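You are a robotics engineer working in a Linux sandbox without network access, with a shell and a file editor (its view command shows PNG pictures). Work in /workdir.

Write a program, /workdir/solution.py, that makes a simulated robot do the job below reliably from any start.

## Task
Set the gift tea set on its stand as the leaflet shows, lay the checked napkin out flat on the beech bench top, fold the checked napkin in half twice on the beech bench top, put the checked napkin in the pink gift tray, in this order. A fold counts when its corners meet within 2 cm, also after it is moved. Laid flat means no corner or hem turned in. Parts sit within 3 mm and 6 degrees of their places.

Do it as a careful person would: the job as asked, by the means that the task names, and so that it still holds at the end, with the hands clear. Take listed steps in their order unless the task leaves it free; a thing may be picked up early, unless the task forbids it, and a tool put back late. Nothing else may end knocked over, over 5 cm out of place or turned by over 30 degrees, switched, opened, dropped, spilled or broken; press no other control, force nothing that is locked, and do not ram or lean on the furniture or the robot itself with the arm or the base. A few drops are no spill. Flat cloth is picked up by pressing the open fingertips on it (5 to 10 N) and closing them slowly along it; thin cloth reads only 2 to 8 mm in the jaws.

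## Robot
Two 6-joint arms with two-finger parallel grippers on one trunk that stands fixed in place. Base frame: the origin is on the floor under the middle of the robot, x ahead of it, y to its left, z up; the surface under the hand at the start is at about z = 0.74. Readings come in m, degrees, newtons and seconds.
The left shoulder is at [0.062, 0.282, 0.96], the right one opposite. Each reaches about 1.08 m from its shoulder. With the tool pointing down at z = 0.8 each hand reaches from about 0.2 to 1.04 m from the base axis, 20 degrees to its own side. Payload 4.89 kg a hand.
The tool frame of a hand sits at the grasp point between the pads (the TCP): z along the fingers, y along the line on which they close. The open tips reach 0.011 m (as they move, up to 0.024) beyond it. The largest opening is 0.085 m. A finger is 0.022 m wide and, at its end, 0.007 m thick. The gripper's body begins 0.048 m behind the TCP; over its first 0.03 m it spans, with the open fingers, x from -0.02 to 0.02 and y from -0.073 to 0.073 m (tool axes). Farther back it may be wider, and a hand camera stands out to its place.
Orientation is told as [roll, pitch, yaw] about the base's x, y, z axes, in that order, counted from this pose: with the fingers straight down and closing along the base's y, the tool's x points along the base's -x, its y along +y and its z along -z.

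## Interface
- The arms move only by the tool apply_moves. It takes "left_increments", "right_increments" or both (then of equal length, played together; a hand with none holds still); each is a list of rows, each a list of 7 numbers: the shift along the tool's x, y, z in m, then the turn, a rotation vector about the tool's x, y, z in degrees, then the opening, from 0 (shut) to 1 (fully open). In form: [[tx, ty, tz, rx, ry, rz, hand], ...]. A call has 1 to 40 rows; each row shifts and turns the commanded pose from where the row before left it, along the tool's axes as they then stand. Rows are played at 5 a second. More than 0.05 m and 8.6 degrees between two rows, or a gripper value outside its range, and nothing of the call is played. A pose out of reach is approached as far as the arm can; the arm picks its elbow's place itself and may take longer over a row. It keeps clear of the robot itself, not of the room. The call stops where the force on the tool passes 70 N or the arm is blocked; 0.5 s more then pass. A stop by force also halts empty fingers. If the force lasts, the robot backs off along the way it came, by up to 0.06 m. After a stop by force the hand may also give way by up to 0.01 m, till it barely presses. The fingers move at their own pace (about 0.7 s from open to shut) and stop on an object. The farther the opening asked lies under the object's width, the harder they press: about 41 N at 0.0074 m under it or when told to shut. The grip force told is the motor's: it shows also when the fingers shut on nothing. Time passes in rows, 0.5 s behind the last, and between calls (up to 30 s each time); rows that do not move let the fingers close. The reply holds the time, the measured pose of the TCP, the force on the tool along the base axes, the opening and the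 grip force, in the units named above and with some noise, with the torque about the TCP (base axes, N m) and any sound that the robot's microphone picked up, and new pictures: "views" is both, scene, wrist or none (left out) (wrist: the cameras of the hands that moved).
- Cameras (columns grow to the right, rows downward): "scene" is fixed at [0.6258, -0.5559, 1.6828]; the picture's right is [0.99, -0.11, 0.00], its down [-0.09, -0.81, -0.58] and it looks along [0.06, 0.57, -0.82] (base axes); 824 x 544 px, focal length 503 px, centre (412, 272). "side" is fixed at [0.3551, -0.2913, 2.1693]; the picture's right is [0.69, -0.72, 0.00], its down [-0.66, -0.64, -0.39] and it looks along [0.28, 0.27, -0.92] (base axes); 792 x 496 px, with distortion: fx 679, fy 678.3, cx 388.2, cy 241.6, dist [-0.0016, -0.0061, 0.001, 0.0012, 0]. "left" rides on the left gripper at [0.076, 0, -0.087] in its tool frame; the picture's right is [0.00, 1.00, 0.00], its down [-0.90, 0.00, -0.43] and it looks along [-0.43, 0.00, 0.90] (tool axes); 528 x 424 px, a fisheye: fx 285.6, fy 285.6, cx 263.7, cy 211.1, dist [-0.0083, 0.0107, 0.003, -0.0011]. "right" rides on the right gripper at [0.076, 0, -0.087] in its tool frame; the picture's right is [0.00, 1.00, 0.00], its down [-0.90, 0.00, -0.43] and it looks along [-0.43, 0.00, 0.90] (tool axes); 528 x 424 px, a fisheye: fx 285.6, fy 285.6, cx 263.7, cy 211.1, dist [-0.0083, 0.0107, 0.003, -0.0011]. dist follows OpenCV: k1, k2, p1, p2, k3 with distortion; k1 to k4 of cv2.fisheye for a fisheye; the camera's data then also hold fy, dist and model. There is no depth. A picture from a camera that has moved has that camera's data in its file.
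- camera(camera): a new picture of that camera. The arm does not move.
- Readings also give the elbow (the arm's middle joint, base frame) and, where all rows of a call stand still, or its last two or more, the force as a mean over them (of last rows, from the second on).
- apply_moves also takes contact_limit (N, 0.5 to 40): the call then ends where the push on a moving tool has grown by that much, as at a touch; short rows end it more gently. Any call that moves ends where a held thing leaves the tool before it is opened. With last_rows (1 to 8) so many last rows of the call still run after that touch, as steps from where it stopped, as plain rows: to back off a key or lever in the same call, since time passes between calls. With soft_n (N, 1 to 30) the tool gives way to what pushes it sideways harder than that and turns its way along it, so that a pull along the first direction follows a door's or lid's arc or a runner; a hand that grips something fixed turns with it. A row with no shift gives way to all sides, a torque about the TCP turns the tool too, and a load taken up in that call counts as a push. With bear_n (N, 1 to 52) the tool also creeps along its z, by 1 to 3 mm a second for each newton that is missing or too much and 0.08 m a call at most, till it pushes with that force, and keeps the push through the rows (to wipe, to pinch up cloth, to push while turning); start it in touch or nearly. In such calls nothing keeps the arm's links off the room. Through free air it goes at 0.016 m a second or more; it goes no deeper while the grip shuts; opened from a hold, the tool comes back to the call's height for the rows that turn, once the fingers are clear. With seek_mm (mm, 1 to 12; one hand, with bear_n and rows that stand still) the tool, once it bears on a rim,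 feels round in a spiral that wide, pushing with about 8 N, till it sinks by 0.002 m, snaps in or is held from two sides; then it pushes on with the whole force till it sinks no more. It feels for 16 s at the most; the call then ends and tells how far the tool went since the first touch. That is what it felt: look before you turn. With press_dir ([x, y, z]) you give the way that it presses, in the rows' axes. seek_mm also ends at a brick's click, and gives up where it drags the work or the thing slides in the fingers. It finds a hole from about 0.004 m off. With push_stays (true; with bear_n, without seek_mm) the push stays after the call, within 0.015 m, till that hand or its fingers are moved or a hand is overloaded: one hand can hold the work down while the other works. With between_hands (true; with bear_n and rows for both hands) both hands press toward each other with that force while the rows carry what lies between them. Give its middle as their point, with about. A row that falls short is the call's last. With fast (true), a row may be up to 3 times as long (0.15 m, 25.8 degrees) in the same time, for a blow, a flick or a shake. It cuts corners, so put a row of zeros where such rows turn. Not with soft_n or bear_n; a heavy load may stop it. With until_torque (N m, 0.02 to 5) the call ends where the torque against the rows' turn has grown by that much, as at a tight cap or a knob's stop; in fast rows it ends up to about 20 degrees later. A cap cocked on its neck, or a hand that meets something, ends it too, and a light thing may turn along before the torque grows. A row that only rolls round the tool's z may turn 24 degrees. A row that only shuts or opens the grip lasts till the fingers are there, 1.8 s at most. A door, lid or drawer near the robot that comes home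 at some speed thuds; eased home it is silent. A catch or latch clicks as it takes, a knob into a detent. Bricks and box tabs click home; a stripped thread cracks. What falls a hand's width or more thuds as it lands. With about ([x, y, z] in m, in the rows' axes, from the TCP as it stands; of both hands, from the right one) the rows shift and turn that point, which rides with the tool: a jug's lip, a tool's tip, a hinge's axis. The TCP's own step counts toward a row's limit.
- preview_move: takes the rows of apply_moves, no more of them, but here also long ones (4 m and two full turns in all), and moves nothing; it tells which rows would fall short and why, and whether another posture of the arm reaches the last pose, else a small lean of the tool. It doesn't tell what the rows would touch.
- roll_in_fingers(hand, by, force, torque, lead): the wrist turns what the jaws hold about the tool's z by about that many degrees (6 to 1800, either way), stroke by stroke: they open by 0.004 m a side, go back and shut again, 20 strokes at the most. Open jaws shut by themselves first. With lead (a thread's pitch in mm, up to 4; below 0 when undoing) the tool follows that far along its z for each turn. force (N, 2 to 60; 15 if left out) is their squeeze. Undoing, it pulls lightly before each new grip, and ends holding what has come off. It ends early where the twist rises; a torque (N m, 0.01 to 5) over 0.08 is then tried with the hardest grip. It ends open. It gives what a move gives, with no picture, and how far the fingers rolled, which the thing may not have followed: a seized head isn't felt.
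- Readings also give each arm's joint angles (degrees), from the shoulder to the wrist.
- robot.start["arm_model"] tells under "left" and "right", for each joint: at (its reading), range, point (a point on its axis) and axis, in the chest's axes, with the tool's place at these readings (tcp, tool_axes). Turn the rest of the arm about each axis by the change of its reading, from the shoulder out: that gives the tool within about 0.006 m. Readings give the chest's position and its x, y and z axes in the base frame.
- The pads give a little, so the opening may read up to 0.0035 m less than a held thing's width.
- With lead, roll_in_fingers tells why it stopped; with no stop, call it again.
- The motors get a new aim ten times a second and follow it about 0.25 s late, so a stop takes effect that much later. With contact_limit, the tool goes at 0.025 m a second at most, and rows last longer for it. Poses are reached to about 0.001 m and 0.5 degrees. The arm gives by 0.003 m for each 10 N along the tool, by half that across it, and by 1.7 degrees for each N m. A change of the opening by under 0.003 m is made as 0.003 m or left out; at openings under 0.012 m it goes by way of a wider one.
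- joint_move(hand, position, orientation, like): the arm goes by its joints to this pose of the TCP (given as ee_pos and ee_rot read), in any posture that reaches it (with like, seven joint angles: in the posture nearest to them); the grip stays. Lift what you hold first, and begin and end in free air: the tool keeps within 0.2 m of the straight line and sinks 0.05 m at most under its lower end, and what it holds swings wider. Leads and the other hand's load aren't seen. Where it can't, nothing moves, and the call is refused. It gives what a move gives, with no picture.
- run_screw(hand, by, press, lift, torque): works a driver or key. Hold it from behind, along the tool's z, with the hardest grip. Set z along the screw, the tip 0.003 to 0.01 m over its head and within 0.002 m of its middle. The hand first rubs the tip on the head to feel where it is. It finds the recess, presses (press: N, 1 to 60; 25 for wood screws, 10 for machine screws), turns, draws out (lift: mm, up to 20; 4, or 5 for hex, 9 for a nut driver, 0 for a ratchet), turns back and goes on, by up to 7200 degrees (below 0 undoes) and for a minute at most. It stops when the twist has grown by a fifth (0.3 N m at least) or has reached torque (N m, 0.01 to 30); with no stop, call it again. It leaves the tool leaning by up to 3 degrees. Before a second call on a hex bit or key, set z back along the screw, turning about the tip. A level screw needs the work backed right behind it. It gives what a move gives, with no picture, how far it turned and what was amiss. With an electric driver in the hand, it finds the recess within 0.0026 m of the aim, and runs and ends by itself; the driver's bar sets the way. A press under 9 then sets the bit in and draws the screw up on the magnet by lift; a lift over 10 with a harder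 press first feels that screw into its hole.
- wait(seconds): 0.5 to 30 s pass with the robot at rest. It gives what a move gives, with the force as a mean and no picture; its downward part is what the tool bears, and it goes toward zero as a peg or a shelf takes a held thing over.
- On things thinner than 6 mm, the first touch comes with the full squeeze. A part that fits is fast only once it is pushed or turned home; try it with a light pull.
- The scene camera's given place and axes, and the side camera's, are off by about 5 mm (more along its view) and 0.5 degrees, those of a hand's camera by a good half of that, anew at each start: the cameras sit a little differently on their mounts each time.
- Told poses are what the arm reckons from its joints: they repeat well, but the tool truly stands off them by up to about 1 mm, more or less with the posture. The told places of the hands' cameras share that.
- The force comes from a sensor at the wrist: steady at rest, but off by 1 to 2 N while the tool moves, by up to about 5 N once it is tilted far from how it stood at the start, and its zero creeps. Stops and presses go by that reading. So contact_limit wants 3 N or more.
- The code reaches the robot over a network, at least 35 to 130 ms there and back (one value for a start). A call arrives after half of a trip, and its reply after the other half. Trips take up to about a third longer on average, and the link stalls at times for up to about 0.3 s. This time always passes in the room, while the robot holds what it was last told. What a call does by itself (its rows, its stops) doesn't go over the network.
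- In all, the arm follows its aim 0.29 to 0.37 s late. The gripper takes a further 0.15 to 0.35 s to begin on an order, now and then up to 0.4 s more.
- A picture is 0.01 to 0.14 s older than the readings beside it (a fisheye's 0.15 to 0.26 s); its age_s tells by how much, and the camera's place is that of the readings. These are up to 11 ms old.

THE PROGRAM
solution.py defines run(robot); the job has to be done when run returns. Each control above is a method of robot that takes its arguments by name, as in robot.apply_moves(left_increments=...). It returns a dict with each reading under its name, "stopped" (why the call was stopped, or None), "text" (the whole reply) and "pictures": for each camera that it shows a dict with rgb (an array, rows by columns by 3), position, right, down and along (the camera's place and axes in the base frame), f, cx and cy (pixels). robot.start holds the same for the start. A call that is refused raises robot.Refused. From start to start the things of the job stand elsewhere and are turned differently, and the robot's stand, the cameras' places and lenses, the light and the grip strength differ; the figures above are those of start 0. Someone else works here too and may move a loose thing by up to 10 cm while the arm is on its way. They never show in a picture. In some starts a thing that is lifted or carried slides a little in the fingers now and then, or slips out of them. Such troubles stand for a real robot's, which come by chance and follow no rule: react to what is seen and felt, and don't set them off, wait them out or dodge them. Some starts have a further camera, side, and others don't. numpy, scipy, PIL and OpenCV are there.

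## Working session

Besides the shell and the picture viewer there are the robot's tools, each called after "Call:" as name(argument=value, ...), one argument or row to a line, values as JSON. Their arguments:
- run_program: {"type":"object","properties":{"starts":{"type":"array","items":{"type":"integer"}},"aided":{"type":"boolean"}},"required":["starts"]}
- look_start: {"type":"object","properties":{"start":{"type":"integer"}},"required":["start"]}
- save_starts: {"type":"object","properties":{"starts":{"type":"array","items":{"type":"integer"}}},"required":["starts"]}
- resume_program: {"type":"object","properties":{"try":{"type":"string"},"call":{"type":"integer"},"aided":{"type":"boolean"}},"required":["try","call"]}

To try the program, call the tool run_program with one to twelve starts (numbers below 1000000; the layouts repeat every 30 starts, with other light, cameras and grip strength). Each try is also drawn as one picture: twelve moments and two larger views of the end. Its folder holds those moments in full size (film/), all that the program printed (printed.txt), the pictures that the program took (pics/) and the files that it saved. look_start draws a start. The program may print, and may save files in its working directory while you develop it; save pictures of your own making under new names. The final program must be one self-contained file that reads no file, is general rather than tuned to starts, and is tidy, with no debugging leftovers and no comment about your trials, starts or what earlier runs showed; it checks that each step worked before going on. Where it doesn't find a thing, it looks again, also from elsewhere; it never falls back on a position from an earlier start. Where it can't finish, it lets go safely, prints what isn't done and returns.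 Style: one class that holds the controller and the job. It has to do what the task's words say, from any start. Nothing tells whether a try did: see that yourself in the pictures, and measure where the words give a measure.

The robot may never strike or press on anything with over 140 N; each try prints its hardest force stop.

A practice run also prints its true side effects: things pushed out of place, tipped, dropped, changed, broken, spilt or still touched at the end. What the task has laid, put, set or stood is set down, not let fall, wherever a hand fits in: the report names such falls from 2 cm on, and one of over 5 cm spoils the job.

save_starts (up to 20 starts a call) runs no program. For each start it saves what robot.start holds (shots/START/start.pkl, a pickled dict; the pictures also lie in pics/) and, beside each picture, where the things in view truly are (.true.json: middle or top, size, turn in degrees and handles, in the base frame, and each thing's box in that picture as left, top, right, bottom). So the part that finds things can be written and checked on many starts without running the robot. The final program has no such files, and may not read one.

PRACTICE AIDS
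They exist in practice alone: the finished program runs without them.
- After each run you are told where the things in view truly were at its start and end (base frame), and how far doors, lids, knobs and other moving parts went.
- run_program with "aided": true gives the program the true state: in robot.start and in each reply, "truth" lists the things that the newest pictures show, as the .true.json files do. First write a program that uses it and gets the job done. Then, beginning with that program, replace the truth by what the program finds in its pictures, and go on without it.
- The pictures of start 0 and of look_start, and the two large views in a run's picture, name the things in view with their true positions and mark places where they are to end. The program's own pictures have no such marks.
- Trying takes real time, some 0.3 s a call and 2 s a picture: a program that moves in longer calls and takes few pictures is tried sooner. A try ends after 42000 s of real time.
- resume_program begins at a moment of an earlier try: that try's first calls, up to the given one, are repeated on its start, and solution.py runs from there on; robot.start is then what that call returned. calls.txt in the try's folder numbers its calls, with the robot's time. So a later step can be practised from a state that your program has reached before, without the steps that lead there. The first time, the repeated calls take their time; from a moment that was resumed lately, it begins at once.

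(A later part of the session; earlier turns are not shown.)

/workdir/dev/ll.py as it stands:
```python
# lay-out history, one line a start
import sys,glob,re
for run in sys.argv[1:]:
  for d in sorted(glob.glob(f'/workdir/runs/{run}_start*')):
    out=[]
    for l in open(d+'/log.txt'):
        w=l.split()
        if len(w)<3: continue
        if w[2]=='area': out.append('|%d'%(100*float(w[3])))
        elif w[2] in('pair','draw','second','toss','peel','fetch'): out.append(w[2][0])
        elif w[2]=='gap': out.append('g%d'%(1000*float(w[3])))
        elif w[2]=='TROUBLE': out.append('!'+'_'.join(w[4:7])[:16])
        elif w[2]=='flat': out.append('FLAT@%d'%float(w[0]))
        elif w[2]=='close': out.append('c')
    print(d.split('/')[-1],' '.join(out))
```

Call:
run_program(
  starts=[60,62,65,66,67,68,69,72,73,74,75,76],
  aided=true,
)

```text
start 60: the program ran to its end; ended at 1241 s after 563 calls; force stops 0; side effects: none; picture: runs/075_start60/film.png
truly, at the start (base frame, m): tea set stand middle [0.565, 0.295, 0.747], turned -86.0 degrees; gift teapot middle [0.808, 0.176, 0.757], turned 9.0 degrees; coiled teapot lid middle [0.752, 0.293, 0.759], turned -90.0 degrees; gift teacup middle [0.756, 0.474, 0.756], turned 49.0 degrees; gift teacup middle [0.673, 0.412, 0.764], turned -32.0 degrees; gift teacup middle [0.68, 0.241, 0.764], turned -102.0 degrees; gift teacup middle [0.789, 0.417, 0.764], turned 83.0 degrees; checked napkin middle [0.654, 0.094, 0.761], its own corners [[0.59, 0.074, 0.74], [0.684, 0.013, 0.745], [0.765, 0.106, 0.741], [0.559, 0.181, 0.741]], 34% lying open; beech bench top top [0.83, 0.245, 0.74], turned -90.0 degrees; tray top [0.625, -0.258, 0.744], turned -87.0 degrees; board of tea things middle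 [0.72, 0.345, 0.746], turned -90.0 degrees; pink gift tray middle [0.625, -0.258, 0.751], turned -87.0 degrees
truly, at the end (base frame, m): tea set stand middle [0.565, 0.295, 0.747], turned -86.0 degrees; gift teapot middle [0.83, 0.213, 0.756], turned 3.0 degrees; coiled teapot lid middle [0.752, 0.293, 0.759], turned -90.0 degrees; gift teacup middle [0.756, 0.474, 0.756], turned 49.0 degrees; gift teacup middle [0.673, 0.412, 0.764], turned -32.0 degrees; gift teacup middle [0.68, 0.241, 0.764], turned -102.0 degrees; gift teacup middle [0.789, 0.417, 0.764], turned 83.0 degrees; checked napkin middle [0.631, -0.258, 0.749], its own corners [[0.576, -0.329, 0.745], [0.562, -0.32, 0.749], [0.556, -0.326, 0.749], [0.572, -0.327, 0.749]], 26% lying open; beech bench top top [0.83, 0.245, 0.74], turned -90.0 degrees; tray top [0.624, -0.26, 0.744], turned -87.0 degrees; pink gift tray middle [0.624, -0.26, 0.751], turned -87.0 degrees; board of tea things middle [0.72, 0.345, 0.746], turned -90.0 degrees

start 62: the program ran to its end; ended at 1370 s after 676 calls; force stops 0; side effects: none; picture: runs/075_start62/film.png
truly, at the start (base frame, m): tea set stand middle [0.374, 0.34, 0.747], turned 99.0 degrees; gift teapot middle [0.643, 0.269, 0.777], turned -91.0 degrees; coiled teapot lid middle [0.614, 0.198, 0.759], turned -86.0 degrees; gift teacup middle [0.528, 0.294, 0.764], turned 89.0 degrees; gift teacup middle [0.592, 0.355, 0.764], turned -99.0 degrees; gift teacup middle [0.544, 0.217, 0.764], turned -86.0 degrees; gift teacup middle [0.569, 0.121, 0.758], turned 29.0 degrees; checked napkin middle [0.611, -0.058, 0.757], its own corners [[0.561, -0.061, 0.741], [0.651, -0.089, 0.741], [0.717, -0.043, 0.741], [0.518,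 0.034, 0.741]], 31% lying open; beech bench top top [0.68, 0.145, 0.74], turned -90.0 degrees; tray top [0.445, -0.334, 0.744], turned -85.0 degrees; pink gift tray middle [0.445, -0.334, 0.751], turned -85.0 degrees; board of tea things middle [0.578, 0.248, 0.746], turned -86.0 degrees; tea set leaflet middle [0.867, 0.093, 0.873], turned -80.0 degrees
truly, at the end (base frame, m): tea set stand middle [0.374, 0.34, 0.747], turned 99.0 degrees; gift teapot middle [0.643, 0.269, 0.777], turned -91.0 degrees; coiled teapot lid middle [0.614, 0.198, 0.759], turned -86.0 degrees; gift teacup middle [0.528, 0.294, 0.764], turned 89.0 degrees; gift teacup middle [0.592, 0.355, 0.764], turned -99.0 degrees; gift teacup middle [0.544, 0.217, 0.764], turned -86.0 degrees; gift teacup middle [0.569, 0.121, 0.758], turned 29.0 degrees; checked napkin middle [0.447, -0.335, 0.747], its own corners [[0.39, -0.405, 0.759], [0.39, -0.406, 0.745], [0.388, -0.408, 0.745], [0.391, -0.403, 0.756]], 26% lying open; beech bench top top [0.68, 0.145, 0.74], turned -90.0 degrees; tray top [0.446, -0.336, 0.744], turned -85.0 degrees; pink gift tray middle [0.446, -0.336, 0.751], turned -85.0 degrees; board of tea things middle [0.578, 0.248, 0.746], turned -86.0 degrees

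start 65: the program ran to its end; ended at 1291 s after 619 calls; force stops 0; side effects: none; picture: runs/075_start65/film.png
truly, at the start (base frame, m): tea set stand middle [0.555, 0.318, 0.747], turned 87.0 degrees; gift teapot middle [0.745, 0.33, 0.777], turned -89.0 degrees; coiled teapot lid middle [0.747, 0.245, 0.759], turned -89.0 degrees; gift teacup middle [0.758, 0.402, 0.764], turned 76.0 degrees; gift teacup middle [0.674, 0.195, 0.764], turned 164.0 degrees; gift teacup middle [0.82, 0.197, 0.753], turned -83.0 degrees; gift teacup middle [0.657, 0.271, 0.764], turned 132.0 degrees; checked napkin middle [0.707, 0.057, 0.757], its own corners [[0.641, 0.071, 0.741], [0.734, 0.02, 0.746], [0.813, 0.009, 0.741], [0.649, 0.175, 0.741]], 32% lying open; beech bench top top [0.83, 0.195, 0.74], turned -90.0 degrees; tray top [0.643, -0.186, 0.744], turned -101.0 degrees; pink gift tray middle [0.643, -0.186, 0.751], turned -101.0 degrees; board of tea things middle [0.714, 0.296, 0.746], turned -89.0 degrees
truly, at the end (base frame, m): tea set stand middle [0.555, 0.318, 0.747], turned 87.0 degrees; gift teapot middle [0.745, 0.33, 0.777], turned -89.0 degrees; coiled teapot lid middle [0.747, 0.245, 0.759], turned -89.0 degrees; gift teacup middle [0.758, 0.402, 0.764], turned 76.0 degrees; gift teacup middle [0.674, 0.195, 0.764], turned 164.0 degrees; gift teacup middle [0.82, 0.197, 0.753], turned -83.0 degrees; gift teacup middle [0.657, 0.271, 0.764], turned 132.0 degrees; checked napkin middle [0.649, -0.18, 0.749], its own corners [[0.574, -0.235, 0.745], [0.571, -0.202, 0.755], [0.594, -0.242, 0.745], [0.577, -0.242, 0.745]], 26% lying open; beech bench top top [0.83, 0.195, 0.74], turned -90.0 degrees; tray top [0.644,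 -0.185, 0.744], turned -102.0 degrees; board of tea things middle [0.714, 0.296, 0.746], turned -89.0 degrees; pink gift tray middle [0.644, -0.185, 0.751], turned -102.0 degrees
Not done: napkin (the napkin could not be laid flat).

start 66: the program ran to its end; ended at 1680 s after 789 calls; force stops 0; side effects: none; picture: runs/075_start66/film.png
truly, at the start (base frame, m): tea set stand middle [0.449, 0.228, 0.747], turned -83.0 degrees; gift teapot middle [0.669, 0.306, 0.777], turned 25.0 degrees; coiled teapot lid middle [0.652, 0.243, 0.759], turned -90.0 degrees; gift teacup middle [0.679, 0.387, 0.764], turned 22.0 degrees; gift teacup middle [0.612, 0.398, 0.764], turned 37.0 degrees; gift teacup middle [0.584, 0.267, 0.764], turned -90.0 degrees; gift teacup middle [0.676, 0.182, 0.764], turned 152.0 degrees; checked napkin middle [0.623, 0.036, 0.759], its own corners [[0.548, 0.037, 0.741], [0.649, -0.01, 0.748], [0.777, 0.048, 0.741], [0.561, 0.136, 0.741]], 32% lying open; beech bench top top [0.73, 0.195, 0.74], turned -90.0 degrees; tray top [0.484, -0.244, 0.744], turned -76.0 degrees; pink gift tray middle [0.484, -0.244, 0.751], turned -76.0 degrees; board of tea things middle [0.62, 0.295, 0.746], turned -90.0 degrees; tea set leaflet middle [0.94, 0.195, 0.873], turned -101.0 degrees
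truly, at the end (base frame, m): tea set stand middle [0.449, 0.228, 0.747], turned -83.0 degrees; gift teapot middle [0.669, 0.306, 0.777], turned 25.0 degrees; coiled teapot lid middle [0.652, 0.243, 0.759], turned -90.0 degrees; gift teacup middle [0.679, 0.387, 0.764], turned 22.0 degrees; gift teacup middle [0.612, 0.398, 0.764], turned 37.0 degrees; gift teacup middle [0.584, 0.267, 0.764], turned -90.0 degrees; gift teacup middle [0.676, 0.182, 0.764], turned 152.0 degrees; checked napkin middle [0.49, -0.239, 0.747], its own corners [[0.437, -0.317, 0.745], [0.437, -0.315, 0.745], [0.438, -0.315, 0.755], [0.447, -0.303, 0.749]], 26% lying open; beech bench top top [0.73, 0.195, 0.74], turned -90.0 degrees; tray top [0.485, -0.244, 0.744], turned -77.0 degrees; pink gift tray middle [0.485, -0.244, 0.751], turned -77.0 degrees; board of tea things middle [0.62, 0.295, 0.746], turned -90.0 degrees

start 67: the program ran to its end; ended at 1530 s after 701 calls; force stops 0; side effects: none; picture: runs/075_start67/film.png
truly, at the start (base frame, m): tea set stand middle [0.527, 0.438, 0.747], turned -99.0 degrees; gift teapot middle [0.864, 0.465, 0.761], turned -101.0 degrees; coiled teapot lid middle [0.826, 0.341, 0.748], turned -32.0 degrees; gift teacup middle [0.637, 0.512, 0.757], turned 57.0 degrees; gift teacup middle [0.789, 0.286, 0.764], turned 132.0 degrees; gift teacup middle [0.669, 0.371, 0.764], turned -177.0 degrees; gift teacup middle [0.745, 0.34, 0.764], turned -179.0 degrees; checked napkin middle [0.661, 0.104, 0.758], its own corners [[0.612, 0.091, 0.743], [0.716, 0.054, 0.741], [0.759, 0.141, 0.741], [0.572, 0.182, 0.741]], 27% lying open; beech bench top top [0.83, 0.295, 0.74], turned -90.0 degrees; tray top [0.655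, -0.167, 0.744], turned -84.0 degrees; pink gift tray middle [0.655, -0.167, 0.751], turned -84.0 degrees; board of tea things middle [0.72, 0.395, 0.746], turned -90.0 degrees
truly, at the end (base frame, m): tea set stand middle [0.527, 0.438, 0.747], turned -99.0 degrees; gift teapot middle [0.864, 0.465, 0.761], turned -101.0 degrees; coiled teapot lid middle [0.826, 0.341, 0.748], turned -32.0 degrees; gift teacup middle [0.637, 0.512, 0.757], turned 57.0 degrees; gift teacup middle [0.789, 0.286, 0.764], turned 132.0 degrees; gift teacup middle [0.669, 0.371, 0.764], turned -177.0 degrees; gift teacup middle [0.745, 0.34, 0.764], turned -179.0 degrees; checked napkin middle [0.661, -0.171, 0.749], its own corners [[0.618, -0.257, 0.745], [0.62, -0.241, 0.757], [0.602, -0.242, 0.758], [0.592, -0.222, 0.745]], 27% lying open; beech bench top top [0.83, 0.295, 0.74], turned -90.0 degrees; tray top [0.656, -0.167, 0.744], turned -84.0 degrees; board of tea things middle [0.72, 0.395, 0.746], turned -90.0 degrees; pink gift tray middle [0.656, -0.167, 0.751], turned -84.0 degrees
Not done: napkin (the napkin could not be laid flat).

start 68: the program ran to its end; ended at 1613 s after 759 calls; force stops 0; side effects: none; picture: runs/075_start68/film.png
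truly, at the start (base frame, m): tea set stand middle [0.513, 0.282, 0.747], turned -96.0 degrees; gift teapot middle [0.724, 0.485, 0.757], turned -6.0 degrees; coiled teapot lid middle [0.702, 0.293, 0.759], turned -90.0 degrees; gift teacup middle [0.716, 0.381, 0.764], turned 172.0 degrees; gift teacup middle [0.733, 0.2, 0.752], turned 6.0 degrees; gift teacup middle [0.634, 0.317, 0.764], turned -90.0 degrees; gift teacup middle [0.606, 0.456, 0.764], turned -9.0 degrees; checked napkin middle [0.615, 0.037, 0.76], its own corners [[0.546, 0.025, 0.741], [0.652, -0.023, 0.763], [0.72, 0.058, 0.741], [0.566, 0.134, 0.741]], 24% lying open; beech bench top top [0.78, 0.245, 0.74], turned -90.0 degrees; tray top [0.541, -0.208, 0.744], turned -109.0 degrees; board of tea things middle [0.67, 0.345, 0.746], turned -90.0 degrees; pink gift tray middle [0.541, -0.208, 0.751], turned -109.0 degrees; tea set leaflet middle [0.964, 0.15, 0.873], turned -104.0 degrees
truly, at the end (base frame, m): tea set stand middle [0.513, 0.282, 0.747], turned -96.0 degrees; gift teapot middle [0.724, 0.485, 0.757], turned -6.0 degrees; coiled teapot lid middle [0.702, 0.293, 0.759], turned -90.0 degrees; gift teacup middle [0.716, 0.381, 0.764], turned 172.0 degrees; gift teacup middle [0.733, 0.2, 0.752], turned 6.0 degrees; gift teacup middle [0.634, 0.317, 0.764], turned -90.0 degrees; gift teacup middle [0.606, 0.456, 0.764], turned -9.0 degrees; checked napkin middle [0.542, -0.207, 0.747], its own corners [[0.458, -0.24, 0.757], [0.455, -0.242, 0.745], [0.454, -0.248, 0.747], [0.455, -0.241, 0.747]], 26% lying open; beech bench top top [0.78, 0.245, 0.74], turned -90.0 degrees; tray top [0.541, -0.208, 0.744], turned -109.0 degrees; board of tea things middle [0.67, 0.345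, 0.746], turned -90.0 degrees; pink gift tray middle [0.541, -0.208, 0.751], turned -109.0 degrees

start 69: the program ran to its end; ended at 1222 s after 583 calls; force stops 0; side effects: none; picture: runs/075_start69/film.png
truly, at the start (base frame, m): tea set stand middle [0.433, 0.153, 0.747], turned 115.0 degrees; gift teapot middle [0.682, 0.272, 0.777], turned 20.0 degrees; coiled teapot lid middle [0.652, 0.143, 0.759], turned -90.0 degrees; gift teacup middle [0.555, 0.306, 0.764], turned -30.0 degrees; gift teacup middle [0.584, 0.225, 0.764], turned -90.0 degrees; gift teacup middle [0.584, 0.167, 0.764], turned -90.0 degrees; gift teacup middle [0.618, 0.065, 0.757], turned 177.0 degrees; checked napkin middle [0.648, -0.046, 0.759], its own corners [[0.584, -0.036, 0.741], [0.679, -0.082, 0.75], [0.748, -0.087, 0.741], [0.585, 0.063, 0.741]], 29% lying open; beech bench top top [0.73, 0.095, 0.74], turned -90.0 degrees; tray top [0.523, -0.307, 0.744], turned -82.0 degrees; pink gift tray middle [0.523, -0.307, 0.751], turned -82.0 degrees; board of tea things middle [0.62, 0.195, 0.746], turned -90.0 degrees
truly, at the end (base frame, m): tea set stand middle [0.433, 0.153, 0.747], turned 115.0 degrees; gift teapot middle [0.682, 0.272, 0.777], turned 20.0 degrees; coiled teapot lid middle [0.652, 0.143, 0.759], turned -90.0 degrees; gift teacup middle [0.555, 0.306, 0.764], turned -30.0 degrees; gift teacup middle [0.584, 0.225, 0.764], turned -90.0 degrees; gift teacup middle [0.584, 0.167, 0.764], turned -90.0 degrees; gift teacup middle [0.63, 0.054, 0.751], turned -162.0 degrees; checked napkin middle [0.528, -0.298, 0.747], its own corners [[0.469, -0.371, 0.745], [0.471, -0.369, 0.746], [0.473, -0.369, 0.759], [0.467, -0.367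, 0.745]], 26% lying open; beech bench top top [0.73, 0.095, 0.74], turned -90.0 degrees; tray top [0.522, -0.308, 0.744], turned -82.0 degrees; pink gift tray middle [0.522, -0.308, 0.751], turned -82.0 degrees; board of tea things middle [0.62, 0.195, 0.746], turned -90.0 degrees

start 72: the program ran to its end; ended at 1578 s after 694 calls; force stops 0; side effects: none; picture: runs/075_start72/film.png
truly, at the start (base frame, m): tea set stand middle [0.547, 0.147, 0.747], turned -104.0 degrees; gift teapot middle [0.753, 0.351, 0.777], turned 124.0 degrees; coiled teapot lid middle [0.752, 0.193, 0.759], turned -90.0 degrees; gift teacup middle [0.803, 0.241, 0.757], turned -79.0 degrees; gift teacup middle [0.758, 0.135, 0.764], turned 138.0 degrees; gift teacup middle [0.728, 0.274, 0.764], turned -120.0 degrees; gift teacup middle [0.692, 0.166, 0.764], turned 8.0 degrees; checked napkin middle [0.677, -0.032, 0.755], its own corners [[0.607, -0.026, 0.741], [0.711, -0.067, 0.745], [0.758, -0.066, 0.741], [0.616, 0.077, 0.741]], 30% lying open; beech bench top top [0.83, 0.145, 0.74], turned -90.0 degrees; tray top [0.6, -0.352, 0.744], turned -88.0 degrees; pink gift tray middle [0.6, -0.352, 0.751], turned -88.0 degrees; board of tea things middle [0.72, 0.245, 0.746], turned -90.0 degrees
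truly, at the end (base frame, m): tea set stand middle [0.547, 0.147, 0.747], turned -104.0 degrees; gift teapot middle [0.753, 0.351, 0.777], turned 124.0 degrees; coiled teapot lid middle [0.752, 0.193, 0.759], turned -90.0 degrees; gift teacup middle [0.803, 0.241, 0.757], turned -79.0 degrees; gift teacup middle [0.758, 0.135, 0.764], turned 138.0 degrees; gift teacup middle [0.728, 0.274, 0.764], turned -120.0 degrees; gift teacup middle [0.692, 0.166, 0.764], turned 8.0 degrees; checked napkin middle [0.575, -0.176, 0.747], its own corners [[0.769, -0.158, 0.743], [0.553, -0.257, 0.772], [0.411, -0.267, 0.752], [0.529, -0.046, 0.741]], 62% lying open; beech bench top top [0.83, 0.145, 0.74], turned -90.0 degrees; tray top [0.603, -0.355, 0.744], turned -88.0 degrees; pink gift tray middle [0.603, -0.355, 0.751], turned -88.0 degrees; board of tea things middle [0.72, 0.245, 0.746], turned -90.0 degrees
Not done: napkin (the napkin could not be laid flat).

start 73: the program ran to its end; ended at 1269 s after 590 calls; force stops 0; side effects: none; picture: runs/075_start73/film.png
truly, at the start (base frame, m): tea set stand middle [0.565, 0.292, 0.747], turned -94.0 degrees; gift teapot middle [0.672, 0.179, 0.777], turned 79.0 degrees; coiled teapot lid middle [0.754, 0.228, 0.759], turned -94.0 degrees; gift teacup middle [0.738, 0.177, 0.764], turned 163.0 degrees; gift teacup middle [0.725, 0.318, 0.764], turned 24.0 degrees; gift teacup middle [0.648, 0.375, 0.758], turned -58.0 degrees; gift teacup middle [0.721, 0.396, 0.764], turned 40.0 degrees; checked napkin middle [0.717, -0.012, 0.759], its own corners [[0.619, -0.032, 0.741], [0.752, -0.046, 0.742], [0.805, -0.031, 0.741], [0.642, 0.077, 0.741]], 30% lying open; beech bench top top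 [0.83, 0.195, 0.74], turned -90.0 degrees; tray top [0.587, -0.202, 0.744], turned -95.0 degrees; pink gift tray middle [0.587, -0.202, 0.751], turned -95.0 degrees; board of tea things middle [0.725, 0.282, 0.746], turned -94.0 degrees
truly, at the end (base frame, m): tea set stand middle [0.565, 0.292, 0.747], turned -94.0 degrees; gift teapot middle [0.672, 0.179, 0.777], turned 79.0 degrees; coiled teapot lid middle [0.754, 0.228, 0.759], turned -94.0 degrees; gift teacup middle [0.738, 0.177, 0.764], turned 163.0 degrees; gift teacup middle [0.725, 0.318, 0.764], turned 24.0 degrees; gift teacup middle [0.648, 0.375, 0.758], turned -58.0 degrees; gift teacup middle [0.721, 0.396, 0.764], turned 40.0 degrees; checked napkin middle [0.586, -0.199, 0.747], its own corners [[0.508, -0.252, 0.747], [0.513, -0.253, 0.757], [0.513, -0.252, 0.754], [0.523, -0.245, 0.749]], 26% lying open; beech bench top top [0.83, 0.195, 0.74], turned -90.0 degrees; tray top [0.586, -0.202, 0.744], turned -96.0 degrees; pink gift tray middle [0.586, -0.202, 0.751], turned -96.0 degrees; board of tea things middle [0.725, 0.282, 0.746], turned -94.0 degrees

start 74: the program ran to its end; ended at 1298 s after 606 calls; force stops 0; side effects: none; picture: runs/075_start74/film.png
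truly, at the start (base frame, m): tea set stand middle [0.451, 0.361, 0.747], turned -94.0 degrees; gift teapot middle [0.616, 0.373, 0.777], turned -64.0 degrees; coiled teapot lid middle [0.652, 0.293, 0.759], turned -90.0 degrees; gift teacup middle [0.558, 0.474, 0.756], turned 46.0 degrees; gift teacup middle [0.672, 0.244, 0.764], turned 33.0 degrees; gift teacup middle [0.538, 0.298, 0.758], turned -44.0 degrees; gift teacup middle [0.638, 0.474, 0.756], turned 50.0 degrees; checked napkin middle [0.566, 0.039, 0.757], its own corners [[0.507, 0.049, 0.741], [0.598, 0.009, 0.743], [0.658, 0.002, 0.741], [0.49, 0.145, 0.741]], 32% lying open; beech bench top top [0.73, 0.245, 0.74], turned -90.0 degrees; tray top [0.541, -0.223, 0.744], turned -89.0 degrees; board of tea things middle [0.62, 0.345, 0.746], turned -90.0 degrees; pink gift tray middle [0.541, -0.223, 0.751], turned -89.0 degrees; tea set leaflet middle [0.969, 0.265, 0.873], turned -87.0 degrees
truly, at the end (base frame, m): tea set stand middle [0.451, 0.361, 0.747], turned -94.0 degrees; gift teapot middle [0.616, 0.373, 0.777], turned -64.0 degrees; coiled teapot lid middle [0.652, 0.293, 0.759], turned -90.0 degrees; gift teacup middle [0.558, 0.474, 0.756], turned 46.0 degrees; gift teacup middle [0.672, 0.244, 0.764], turned 33.0 degrees; gift teacup middle [0.538, 0.298, 0.758], turned -44.0 degrees; gift teacup middle [0.638, 0.474, 0.756], turned 50.0 degrees; checked napkin middle [0.543, -0.22, 0.747], its own corners [[0.48, -0.287, 0.755], [0.491, -0.279, 0.748], [0.479, -0.286, 0.755], [0.48, -0.284, 0.753]], 26% lying open; beech bench top top [0.73, 0.245, 0.74], turned -90.0 degrees; tray top [0.541, -0.224, 0.744], turned -89.0 degrees; board of tea things middle [0.62, 0.345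, 0.746], turned -90.0 degrees; pink gift tray middle [0.541, -0.224, 0.751], turned -89.0 degrees

start 75: the program ran to its end; ended at 1506 s after 942 calls; force stops 0; side effects: none; picture: runs/075_start75/film.png
truly, at the start (base frame, m): tea set stand middle [0.453, 0.248, 0.747], turned -90.0 degrees; gift teapot middle [0.652, 0.278, 0.777], turned -90.0 degrees; coiled teapot lid middle [0.708, 0.208, 0.752], turned 120.0 degrees; gift teacup middle [0.701, 0.357, 0.758], turned 135.0 degrees; gift teacup middle [0.555, 0.332, 0.764], turned -33.0 degrees; gift teacup middle [0.631, 0.145, 0.764], turned 82.0 degrees; gift teacup middle [0.59, 0.231, 0.764], turned -27.0 degrees; checked napkin middle [0.625, -0.093, 0.755], its own corners [[0.579, -0.101, 0.742], [0.667, -0.13, 0.741], [0.736, -0.09, 0.741], [0.54, 0.019, 0.741]], 35% lying open; beech bench top top [0.73, 0.145, 0.74], turned -90.0 degrees; tray top [0.552, -0.304, 0.744], turned -98.0 degrees; pink gift tray middle [0.552, -0.304, 0.751], turned -98.0 degrees; board of tea things middle [0.62, 0.245, 0.746], turned -90.0 degrees; tea set leaflet middle [0.905, 0.17, 0.873], turned -69.0 degrees
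truly, at the end (base frame, m): tea set stand middle [0.453, 0.248, 0.747], turned -90.0 degrees; gift teapot middle [0.652, 0.278, 0.777], turned -90.0 degrees; coiled teapot lid middle [0.708, 0.208, 0.752], turned 120.0 degrees; gift teacup middle [0.701, 0.357, 0.758], turned 135.0 degrees; gift teacup middle [0.555, 0.332, 0.764], turned -33.0 degrees; gift teacup middle [0.631, 0.145, 0.764], turned 82.0 degrees; gift teacup middle [0.59, 0.231, 0.764], turned -27.0 degrees; checked napkin middle [0.562, -0.302, 0.748], its own corners [[0.493, -0.352, 0.768], [0.493, -0.35, 0.751], [0.486, -0.359, 0.752], [0.499, -0.357, 0.76]], 26% lying open; beech bench top top [0.73, 0.145, 0.74], turned -90.0 degrees; tray top [0.552, -0.306, 0.744], turned -98.0 degrees; pink gift tray middle [0.552, -0.306, 0.751], turned -98.0 degrees; board of tea things middle [0.62, 0.245, 0.746], turned -90.0 degrees

start 76: the program ran to its end; ended at 1576 s after 725 calls; force stops 0; side effects: none; picture: runs/075_start76/film.png
truly, at the start (base frame, m): tea set stand middle [0.399, 0.324, 0.747], turned -88.0 degrees; gift teapot middle [0.614, 0.462, 0.777], turned 117.0 degrees; coiled teapot lid middle [0.602, 0.293, 0.759], turned -90.0 degrees; gift teacup middle [0.584, 0.337, 0.764], turned -24.0 degrees; gift teacup middle [0.622, 0.202, 0.752], turned 8.0 degrees; gift teacup middle [0.488, 0.369, 0.758], turned -50.0 degrees; gift teacup middle [0.487, 0.228, 0.756], turned 150.0 degrees; checked napkin middle [0.603, 0.081, 0.758], its own corners [[0.526, 0.101, 0.747], [0.627, 0.052, 0.747], [0.699, 0.032, 0.741], [0.562, 0.191, 0.741]], 28% lying open; beech bench top top [0.68, 0.245, 0.74], turned -90.0 degrees; tray top [0.458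, -0.136, 0.744], turned -114.0 degrees; board of tea things middle [0.57, 0.345, 0.746], turned -90.0 degrees; pink gift tray middle [0.458, -0.136, 0.751], turned -114.0 degrees; tea set leaflet middle [0.849, 0.239, 0.873], turned -79.0 degrees
truly, at the end (base frame, m): tea set stand middle [0.399, 0.324, 0.747], turned -88.0 degrees; gift teapot middle [0.614, 0.462, 0.777], turned 117.0 degrees; coiled teapot lid middle [0.602, 0.293, 0.759], turned -90.0 degrees; gift teacup middle [0.584, 0.337, 0.764], turned -24.0 degrees; gift teacup middle [0.622, 0.202, 0.752], turned 8.0 degrees; gift teacup middle [0.488, 0.369, 0.758], turned -50.0 degrees; gift teacup middle [0.487, 0.228, 0.756], turned 150.0 degrees; checked napkin middle [0.535, 0.043, 0.748], its own corners [[0.4, 0.048, 0.752], [0.395, 0.006, 0.744], [0.648, 0.08, 0.743], [0.611, 0.143, 0.753]], 33% lying open; beech bench top top [0.68, 0.245, 0.74], turned -90.0 degrees; tray top [0.457, -0.139, 0.744], turned -113.0 degrees; board of tea things middle [0.57, 0.345, 0.746], turned -90.0 degrees; pink gift tray middle [0.457, -0.139, 0.751], turned -113.0 degrees
Not done: napkin (the napkin could not be laid flat).
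```

```bash
cd /workdir; python3 dev/ll.py 075 | cut -c1-900; python3 dev/t_split.py 075 | grep -v "^[as] "; python3 dev/t_second.py 075; wc -l /tmp/rand1.txt; grep -E "FAIL|LOOP" /tmp/rand1.txt | cut -c1-120
```

```text
075_start60 |33 d s g262 |95 c FLAT@159 |24 f |18 d s g190 |37 d !second_corner_is |22 d s g190 |29 d s g207 |45 d s g262 |50 d !second_corner_is |34 d s g270 |39 p g251 |93 c FLAT@997
075_start62 |29 d s g165 |26 d s g225 |85 p g254 |94 c c c c p g254 |93 c c c c p g262 |95 c c p g254 |94 c c p !left_hand_fell |36 d s g271 |44 p g250 |76 p g238 |94 c FLAT@1129
075_start65 |31 d s g268 |46 p g238 |84 p g270 |95 c c c c p g238 |94 c c FLAT@480 !3_Trouble("the_n !3_Trouble("the_n |27 f |27 d s g271 |64 p g243 |92 c FLAT@944 !3_Trouble("the_n |26 !napkin_is_out |26 !napkin_is_out |26 !napkin_is_out |26 !napkin_is_out |26 !napkin_is_out |26 !napkin_is_out |26 !napkin_is_out |26 !napkin_is_out |26 !napkin_is_out
075_start66 |30 d !pinch_came_up |35 d s g262 |94 c c p g270 |44 d s g245 |78 p g230 |93 c c p g254 |93 c c c p g246 |93 c c p g262 |95 c c p g254 |96 c c c p g246 |96 c c p g262 |94 c c FLAT@1443
075_start67 |26 d s g270 |54 d s g254 |90 p g262 |95 c FLAT@280 |25 f |20 d s g228 |42 d s g227 |42 d s g199 |38 d s g270 |37 d s g270 |39 d !second_corner_is |30 d s g270 |43 d s g216 |69 p g248 |87 c FLAT@1250 !3_Trouble("the_n !3_Trouble("the_n
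075_start68 |22 d s !pinch_came_up |28 d s g270 |45 p g255 |95 c c FLAT@309 |25 f |21 d s g268 |43 p g222 |74 p g237 |92 c FLAT@819 !1_Trouble("the_n |49 p g262 |50 d s g262 |47 d s g218 |67 p g248 |94 c c p g270 |94 c c FLAT@1372
075_start69 |28 d s g262 |95 c c c c p !pinch_came_up |94 c c p g254 |94 c c FLAT@487 |24 f |20 d s g267 |64 d s g248 |94 c FLAT@991
075_start72 |28 d s g257 |94 c c p g270 |95 c c FLAT@327 !3_Trouble("the_n !3_Trouble('the_a |25 f |15 d !second_corner_is |19 d s !pinch_came_up |25 d s g168 !left_hand_fell |20 f |17 d s g268 |46 d !second_corner_is |30 d s g241 |33 d s g193 |66 d s g270 |36 d s g270 |47 d !second_corner_is |30 d s g267 |61 d !second_corner_is |24 d s g270 |48 d s g232
075_start73 |28 d s g269 |39 p g234 |48 d s g267 !move_was_stopped |74 p g262 |96 c FLAT@366 |24 f |18 d !second_corner_is |19 d s g266 |47 d s g270 |82 p g262 |93 c c FLAT@1017
075_start74 |30 d s g265 |48 p g212 |72 p g225 |75 p g254 |95 c c p g262 |94 c FLAT@502 |24 f |17 d s g219 |35 p g270 |87 p g254 |94 c FLAT@1042
075_start75 |33 d s g180 |62 p g268 |94 c FLAT@200 |24 f |14 d s g268 |48 d !second_corner_is |39 d s g262 |47 p g262 |47 d s g262 |47 d s g225 |37 d s g271 |55 p g259 |91 c c p g246 |93 c c FLAT@1267
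075_start76 |27 d s !move_was_stopped |27 d s g270 |70 p g262 |94 c FLAT@281 |25 f |18 d s g182 |27 d s g235 |41 d s !napkin_is_not |33 d s g205 |49 d s g216 |63 p g262 |95 c c c p g254 |95 c c p g262 |95 c FLAT@1341 !1_Trouble("the_n |43 p g254 |48 d s g270
075_60  L 294 top0  -7, -4, 1 bot   0, -2,11 >   3,  1, 7 >  -3, -5, 6 top -26,-17,14 > -26,-18,14 err -22,-13, 8
075_60  R 291 top0  -8, -5, 1 bot  -2, -6, 1 > -12, -9, 1 > -15,-11, 1 top -13,-10,13 > -12, -4, 6 err   2,  7, 5
075_60  L 290 top0  -8, -6, 8 bot   0,  0, 1 >   3, -4, 1 >  -2, -7, 1 top -13,-13, 2 > -15,-12, 2 err -13, -4, 1
075_60  R 293 top0  -8,-10, 8 bot  -9,-14, 9 > -14,-11, 9 > -11, -7, 7 top -20, -8, 5 > -22, -5, 2 err -11,  2,-5
075_62  L 294 top0  -8,-13,11 bot  -3,  0, 1 >  -8,  0, 1 > -12, -5, 1 top -18,-12,14 > -22,-14, 2 err  -9, -9, 1
075_62  R 290 top0  -6, -6, 4 bot  -7, -3,13 > -11, -2, 6 > -13, -8, 2 top -10, -6, 6 >  -9, -6, 2 err   3,  2, 0
075_65  L 290 top0  -3, -8, 1 bot  -4, -3, 3 >  -7, -5, 1 >  -9, -7, 1 top -16,-16,10 >  -9,-11, 7 err   0, -3, 6
075_65  R 295 top0  -8, -5, 6 bot  -5, -9, 8 > -10, -6, 5 > -14, -9, 3 top -11,-12, 4 > -13,-11, 3 err   1, -1, 0
075_65  L 288 top0 -14, -8, 9 bot  -5, -7,19 >  -1, -6, 6 >  -6, -9, 2 top -23,-12,11 > -18, -7,12 err -11,  2,10
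075_65  R 292 top0 -11, -9,12 bot  -6, -7,10 > -11, -6, 9 > -12, -6, 2 top  -3, -4, 9 >  -3, -5, 1 err   8,  0,-1
075_66  L 291 top0 -16,-20, 1 bot  -1, -7, 1 >   0,-11, 1 >  -5,-14, 1 top -23,-28, 8 > -21,-23,10 err -15, -9, 9
075_66  R 294 top0  -7, -5, 7 bot  -7,-10, 1 > -19, -6, 1 > -17, -5, 1 top -16,-12,22 > -14, -8, 6 err   3, -2, 5
075_67  L 288 top0   1, -8, 7 bot  -2, -6, 1 >  -7, -6, 1 > -10, -9, 1 top -20,-19,14 > -14,-15,14 err  -4, -5,13
075_67  R 296 top0  -8, -8, 7 bot  -4, -9, 1 >  -7, -7, 1 > -10, -9, 1 top  -7, -6, 6 > -10, -6, 1 err   0,  3, 0
075_67  L 287 top0  -7, -9, 8 bot  -2,  0, 9 >  -2,  0, 9 >  -2, -2, 2 top -18, -8,10 > -23,-14, 5 err -20,-11, 3
075_67  R 286 top0   0,-12, 7 bot -11, -4,13 > -16, -5,12 > -21, -5, 2 top  -8, -7,14 >  -8, -6, 3 err  13,  0, 1
075_68  L 292 top0  -5, -6, 5 bot  -3, -7, 9 >  -9, -4, 7 >  -8, -8, 5 top -13, -5, 5 > -12, -7, 5 err  -3,  0, 0
075_68  R 294 top0  -1, -4, 8 bot  -3, -1, 6 >  -1, -2, 5 >  -4, -7, 2 top -13,-11,14 >  -8, -7,12 err  -3,  0,10
075_68  L 292 top0 -12, -9,10 bot -12, -7,20 >  13, -9,20 >  20, -9,13 top -16, -1, 8 > -14,  3, 5 err -35, 12,-8
075_68  R 286 top0  -5,-10, 4 bot  -7, -9,16 > -20,-11,18 > -18, -7, 6 top -19,-18,18 > -18,-16, 4 err   0, -9,-2
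075_68  L 290 top0   1, -5, 5 bot  -4, -9, 1 >  -8,-12, 1 > -10,-13, 1 top -16,-18,13 > -11,-12, 9 err   0,  1, 8
075_68  R 296 top0  -8, -5, 1 bot  -8, -7, 1 > -13, -4, 1 > -18, -7, 1 top -15, -8,14 > -18, -7, 8 err   0,  0, 7
075_69  L 295 top0  -8, -5, 6 bot  -7, -6, 4 > -14, -5, 5 > -14, -5, 6 top   3,-12, 1 >   4,-12, 1 err  18, -6,-5
075_69  R 289 top0   0,-12, 4 bot  -7, -6, 7 >  -9, -6, 7 > -10, -8, 3 top -13,-16,16 >  -4, -8,10 err   5,  0, 7
075_69  L 292 top0  -4, -5, 4 bot  -4, -2, 1 >   0, -3, 1 >  -5, -6, 1 top -13, -9,11 > -12,-11,11 err  -7, -4,10
075_69  R 291 top0  -3, -9, 7 bot  -6, -5, 1 > -11, -6, 1 > -13, -8, 1 top  -9, -6, 6 > -11, -9, 1 err   2,  0, 0
075_72  L 295 top0  -4, -3, 1 bot  -4, -8, 6 > -13, -8, 6 > -15,-11, 3 top -18,-18,22 > -14, -8, 9 err   1,  2, 6
075_72  R 293 top0   0, -5, 6 bot  -4, -5, 2 >  -4, -6, 2 >  -5, -7, 1 top -14,-14,10 > -14,-14, 2 err  -8, -7, 1
075_73  L 293 top0 -10, -5, 1 bot   2, -7, 1 >  -1, -4, 1 >  -7, -7, 1 top  -9, -9, 9 >  -8, -5, 1 err  -1,  1, 0
075_73  R 294 top0  -8, -7, 1 bot  -3, -4, 4 >  -3, -7, 3 >  -7, -9, 3 top -21,-22,16 >  -7,-11, 3 err   0, -1, 0
075_73  L 290 top0  -7, -3, 6 bot   1, -7, 1 >  -3, -5, 1 >  -6,-11, 1 top  -5, -3, 5 >  -8, -5, 5 err  -2,  5, 4
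075_73  R 290 top0  -4,-12, 1 bot   2, -1, 4 >  -1, -2, 6 >  -7, -5, 3 top -21,-20,17 >  -9,-12, 8 err  -2, -6, 5
075_74  L 290 top0   2, -5, 4 bot  -7, -3, 4 >  -2, -1, 2 >  -4, -2, 1 top -21,-17,17 >  -8, -3,13 err  -3, -1,12
075_74  R 292 top0  -3, -5, 5 bot  -8,-10, 1 > -20,-11, 1 > -20,-14, 2 top -12,-10, 7 > -11,-14, 1 err   8,  0,-1
075_74  L 289 top0  -3, -6, 4 bot  -2,  0, 4 >  -2,  1, 4 >  -8, -4, 2 top -20,-10,16 > -16, -8,13 err  -8, -3,11
075_74  R 295 top0  -7, -6, 1 bot  -7,-10, 5 > -13,-10, 5 > -16,-11, 7 top -14,-18,20 > -15,-17,23 err   1, -5,16
075_75  L 293 top0  -4, -1, 1 bot   0,  0, 8 > -10, -1, 6 > -17, -6, 4 top -10, -7, 9 > -13, -8, 6 err   3, -2, 2
075_75  R 286 top0   0,-10, 6 bot   3, -5, 2 >   1, -4, 1 >  -3, -8, 1 top  -3, -8, 2 >  -4, -8, 2 err   0,  0, 1
075_75  L 291 top0  -4, -3, 6 bot  -2,  0, 1 >  -9, -1, 1 >  -2,  4, 1 top -18, -5,14 > -10,  5, 3 err  -7,  1, 2
075_75  R 296 top0   0,-12,10 bot -15,-10, 8 > -21, -7, 8 > -21,-18,10 top -10,-15, 4 > -13,-25,12 err   8, -6, 2
075_76  L 293 top0  -8, -2, 1 bot   1,  2, 2 >  -3,  1, 1 > -10, -3, 1 top  -6,  1, 8 >  -9,  2, 3 err   0,  6, 2
075_76  R 294 top0  -4,-12, 9 bot  -2, -5, 1 > -11, -5, 1 > -14, -8, 1 top  -6,-10, 1 >  -7,-10, 1 err   7, -1, 0
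075_76  L 295 top0  -6, -4, 1 bot -13, -8,11 > -38,-10,15 > -32,-37,13 top -73,-17, 5 > -70,-41, 6 err -38, -4,-7
075_76  R 292 top0  -1, -7,11 bot  -9, -6, 1 >   0, -8, 1 >  28,  8, 1 top -21,-34, 2 >   9,-18, 1 err -19,-26, 0
[[-5.7, -7.6, 5.2], [-4.7, -5.7, 5.3], [-8.2, -5.8, 4.6], [-9.7, -8.4, 2.9], [-15.7, -12.5, 10.3], [-13.4, -10.7, 6.1], [-3.7, -2.3, 3.2]]
[[4.2, 3.6, 3.3], [4.2, 3.7, 5.1], [8.6, 3.7, 4.7], [9.7, 6.2, 3.0], [10.8, 6.8, 5.6], [10.9, 7.7, 4.9], [11.1, 6.3, 5.3]]
L [[-6.5, -6.8, 4.6], [-3.5, -4.3, 5.4], [-5.7, -4.7, 4.5], [-8.1, -8.5, 3.1], [-18.3, -12.0, 10.3], [-16.3, -10.5, 7.1], [-8.2, -2.0, 4.0]] [-5.62 -2.96  3.5 ]
R [[-5.0, -8.5, 5.7], [-6.0, -7.2, 5.2], [-10.7, -6.9, 4.7], [-11.4, -8.2, 2.8], [-13.1, -13.1, 10.3], [-10.4, -10.9, 5.1], [0.9, -2.6, 2.3]] [ 1.02 -0.81  0.5 ]
075_60  L -14, 23,  7 >  22, 26, -2 R  -8, -3,  4 >  11, -1, -4 >  -9, -3,  3 | R-L v0  -5  12,-14,  1 >  -8,-13,  0 | max 38 > 36 (flat 36)
075_60  L  -7, 13,  1 >  -1, 15,  1 R  -2, 11, -7 >   9, 14,  6 >  -7, 13, -4 | R-L v0  -5  -3,  2,  3 >   1,  5, -2 | max 17 > 19 (flat 19)
075_62  L  -9, 10,  1 >   2,  1, -3 R   0,  4,  0 >  -7,  0, -1 >   3,  2,  0 | R-L v0 -13   4, -4,  7 >  -3, -1,-12 | max 16 > 14 (flat  6)
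075_65  L  -4,  0,  6 >  -3,  0, -6 R  -2,  1, -1 > -18,  0,  0 >  34,-10,  7 | R-L v0   3   0,  8,  1 >  11, -3,  0 | max 18 > 36 (flat 35)
075_65  L  -1,-11,-10 >   6, -4,  0 R   0,  8,  2 > -12,-14, -9 >  33,-30,  9 | R-L v0   5  -5, 16,  0 >  16,  4,  4 | max 30 > 45 (flat 44)
075_66  L -12, 16,  9 >   9, 12, -6 R   0, -4,  6 >   7,  1,  2 >  -3,  0,  0 | R-L v0  -8   3, -7,  7 >  -5, -6, -7 | max 17 > 16 (flat 16)
075_67  L  -7,  4, 13 >  -1,  2, -1 R  -2, -1, -1 >  10, -3, -4 >  -3,  0,  0 | R-L v0   0  -6,  1, 18 >  -2, -2,-11 | max 24 > 12 (flat  4)
075_67  L -12, 20,  2 >   0, 16, -1 R  -1, 13, -3 > -11, -1, -2 >  37,-21,  0 | R-L v0 -11   5,  2, 10 >   2, -5,-12 | max 20 > 42 (flat 42)
075_68  L  -2, -2,  0 >  -2,  1,  0 R  -3,  3, 14 >   3,  7,  0 >  -2,  1,  0 | R-L v0  -3   3,  2,  9 >   2, -5,-10 | max 11 > 12 (flat  7)
075_68  L   0, -2, -8 >   2,  1, 10 R  -5, -2,  8 >  10,  3,-15 >  -5,  0,  2 | R-L v0   1   7,  5,  4 >  -4,  0, -6 | max 18 > 12 (flat  8)
075_69  L  -6,-19, -5 >   8,-14,  7 R  -2,  7, -7 >   6,  5,  9 >   2,  0,  0 | R-L v0  -7  -5, -3,  6 >   4, -7, -7 | max 19 > 17 (flat 16)
075_69  L  -5,  7, 10 >   0, -2,-13 R  -1, -2,  2 >   4,  1,  0 >  -4,  1,  0 | R-L v0   0   1,  0,  9 >   1, -2, -7 | max 13 > 14 (flat  5)
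075_72  L  -3,  1, -6 >   2,  1,  0 R  -4, -6, -4 >   5, -9,  2 >   1, -1,  0 | R-L v0   0   0,  4,  8 >   0, -3, -6 | max 11 >  7 (flat  4)
075_73  L  -2, -1,  0 >   0,  0,  1 R  -1, -1, -5 >  -1, -1,  5 >   3,  0, -3 | R-L v0 -11  -1, -4,  2 >   5, -8, -6 | max  8 > 13 (flat 10)
075_73  L  -1, -4, -1 >  -1,  0,  3 R  -7, -2, -8 >   9,-16,  8 >  -7,-12, -3 | R-L v0   4   1,  7,  6 >   4,  1, -8 | max 20 > 14 (flat 13)
075_74  L  -2,  4, 12 >  -1, -1, -9 R  -4,  8,  4 >  -8,  4, -3 >   5,  6,  4 | R-L v0  11   8,  9, 12 >  -3,  6, -8 | max 23 > 16 (flat 10)
075_74  L  -3,  9, 11 >   8, 10, -7 R  -9,-10, 10 >   9, -8,-16 >  -2, -2,  3 | R-L v0  -4  -2, -2,  5 >  -2, -5,  2 | max 20 > 14 (flat 13)
075_75  L  -3, -4,  3 >   2, -6, -2 R   0,  2,  2 >   3,  2, -3 >  -7,  1,  0 | R-L v0  -1   1, -3,  4 >   2, -5, -2 | max  9 > 11 (flat 11)
075_75  L  -1, -8, -2 >   3, -6,  8 R  -5, 14, -8 >  -5,  5,  1 >   9,  6, -1 | R-L v0   6   0, -1, 10 >  -1, -6,-12 | max 12 > 18 (flat 12)
075_76  L  -6,  0, -2 >   2,  3,  3 R  -1,  7, -1 >  -5,  1,  2 >   7,  0,  0 | R-L v0   2   2, -1,  7 >   6, -7, -3 | max 11 > 13 (flat 12)
[[ 1.4  0.9  6.7]
 [ 1.4 -3.2 -5.8]] [[4.6 6.5 4.1]
 [5.6 4.7 4.8]]
400 /tmp/rand1.txt
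44 (4,7) LOOP p0> l162>162>162>162>162>162>162>
53 (3,21) FAIL p0> l58>X
59 (27,28) FAIL p0> l0>X
63 (27,29) FAIL p0> l0>X
65 (4,16) LOOP p0> l162>162>162>162>162>162>162>
85 (15,14) FAIL p0> l58>X
100 (3,17) FAIL p0> l58>X
107 (27,14) FAIL p0> l0>X
127 (4,15) LOOP p0> l162>162>162>162>162>162>162>
149 (4,7) LOOP p0> l162>162>162>162>162>162>162>
179 (4,28) LOOP p0> l162>162>162>162>162>162>162>
181 (27,17) FAIL p0> l0>X
199 (27,18) FAIL p0> l0>X
210 (27,26) FAIL p0> l0>X
218 (27,17) FAIL p0> l0>X
224 (3,19) FAIL p0> l58>X
230 (4,15) LOOP p0> l162>162>162>162>162>162>162>
244 (3,29) FAIL p0> l58>X
250 (3,19) FAIL p0> l58>X
252 (27,15) FAIL p0> l0>X
254 (27,15) FAIL p0> l0>X
255 (27,14) FAIL p0> l0>X
267 (27,11) FAIL p0> l0>X
272 (4,10) LOOP p0> l162>162>162>162>162>162>162>
274 (3,6) FAIL p0> l58>X
275 (27,23) FAIL p0> l0>X
278 (4,1) LOOP p0> l162>162>162>162>162>162>162>
299 (4,11) LOOP p0> l162>162>162>162>162>162>162>
301 (4,6) LOOP p0> l162>162>162>162>162>162>162>
303 (4,12) LOOP p0> l162>162>162>162>162>162>162>
315 (3,26) FAIL p0> l58>X
321 (3,27) FAIL p0> l58>X
330 (4,27) LOOP p0> l162>162>162>162>162>162>162>
334 (3,26) FAIL p0> l58>X
336 (27,9) FAIL p0> l0>X
340 (4,16) LOOP p0> l162>162>162>162>162>162>162>
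346 (3,18) FAIL p0> l58>X
375 (3,20) FAIL p0> l58>X
383 (4,24) LOOP p0> l162>162>162>162>162>162>162>
397 (27,23) FAIL p0> l0>X
406 (4,2) LOOP p0> l162>162>162>162>162>162>162>
407 (3,7) FAIL p0> l58>X
417 (4,12) LOOP p0> l162>162>162>162>162>162>162>
420 (3,28) FAIL p0> l58>X
422 (27,12) FAIL p0> l0>X
425 (4,22) LOOP p0> l162>162>162>162>162>162>162>
426 (27,4) FAIL p0> l0>X
```

```bash
cd /workdir && ls -l --time-style=full-iso runs/075_start{60,66,75}/{log.txt,film.png} /tmp/rand1.txt solution.py | cut -c30-; ls -ld --time-style=full-iso runs/07[2-5]_* | cut -c30- | awk '{print $2,$3,$5}' | sed -n '1p;2p;13p;14p;25p;26p;37p'; ls runs/075_start60; grep -h "offset\|NAP \(flat\|pinched\|aim\|landed\|released \|settled\)\|aimed" runs/075_start60/log.txt | sed -n '3,14p' | cut -c1-170
```

```text
492 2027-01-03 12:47:08.806348943 +0000 /tmp/rand1.txt
410 1970-01-01 00:00:00.000000000 +0000 runs/075_start60/film.png
814 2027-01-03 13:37:37.666476696 +0000 runs/075_start60/log.txt
400 1970-01-01 00:00:00.000000000 +0000 runs/075_start66/film.png
443 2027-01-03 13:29:16.454455555 +0000 runs/075_start66/log.txt
650 1970-01-01 00:00:00.000000000 +0000 runs/075_start75/film.png
068 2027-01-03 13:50:44.990509904 +0000 runs/075_start75/log.txt
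663 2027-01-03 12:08:24.010250887 +0000 solution.py
07:55:53.865611880 +0000 
07:56:07.725612464 +0000 
07:56:07.569612458 +0000 
09:05:22.581787709 +0000 
08:47:27.445742362 +0000 
13:38:12.750478176 +0000 
13:52:53.182515311 +0000 
calls.txt
film
film.png
log.txt
pics
printed.txt
shots.pkl
solution.py
states.pkl
74.0 #34 shot 10 left tip_offset/pinch/spread_by_second ([[620, 23, 1], [548, -47, 1], [588, -171, 15], [740, 47, 2]], 0.35)
74.0 #34 offset left [0.0013 0.0018 0.    ] [0.7392 0.0437 0.742 ]
159.7 #77 NAP flat [[500, 120, 11], [500, -164, 1], [781, -177, 1], [787, 109, 1]] [281, 284, 286, 287, 396, 409] 0.98
164.6 #80 shot 17 right tip_offset/pinch/fold_first ([[500, 120, 11], [500, -164, 1], [781, -177, 1], [787, 109, 1]], 0.98)
164.6 #80 offset right [-0.0073  0.0066  0.    ] [ 0.7888 -0.1826  0.742 ]
164.6 #81 shot 18 left tip_offset/pinch/fold_first ([[500, 120, 11], [500, -164, 1], [781, -177, 1], [787, 109, 1]], 0.98)
164.6 #81 offset left [-0.0067 -0.0066  0.    ] [0.7948 0.1131 0.742 ]
175.3 #85 NAP pinched [[509, 119, 11], [506, -163, 1], [769, -160, 10], [772, 94, 9]] [254, 263, 264, 282, 370, 381] 0.95
179.9 #87 shot 19 right tip_offset/aim_fold/fold_first ([[501, 120, 10], [509, -163, 1], [561, -148, 68], [566, 96, 65]], 0.49)
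179.9 #87 offset right [0.004 0.003 0.   ] [ 0.5061 -0.1649  0.742 ]
179.9 #88 shot 20 left tip_offset/aim_fold/fold_first ([[501, 120, 10], [509, -163, 1], [561, -148, 68], [566, 96, 65]], 0.49)
179.9 #88 offset left [-0.005   0.0049  0.    ] [0.509  0.1165 0.742 ]
```

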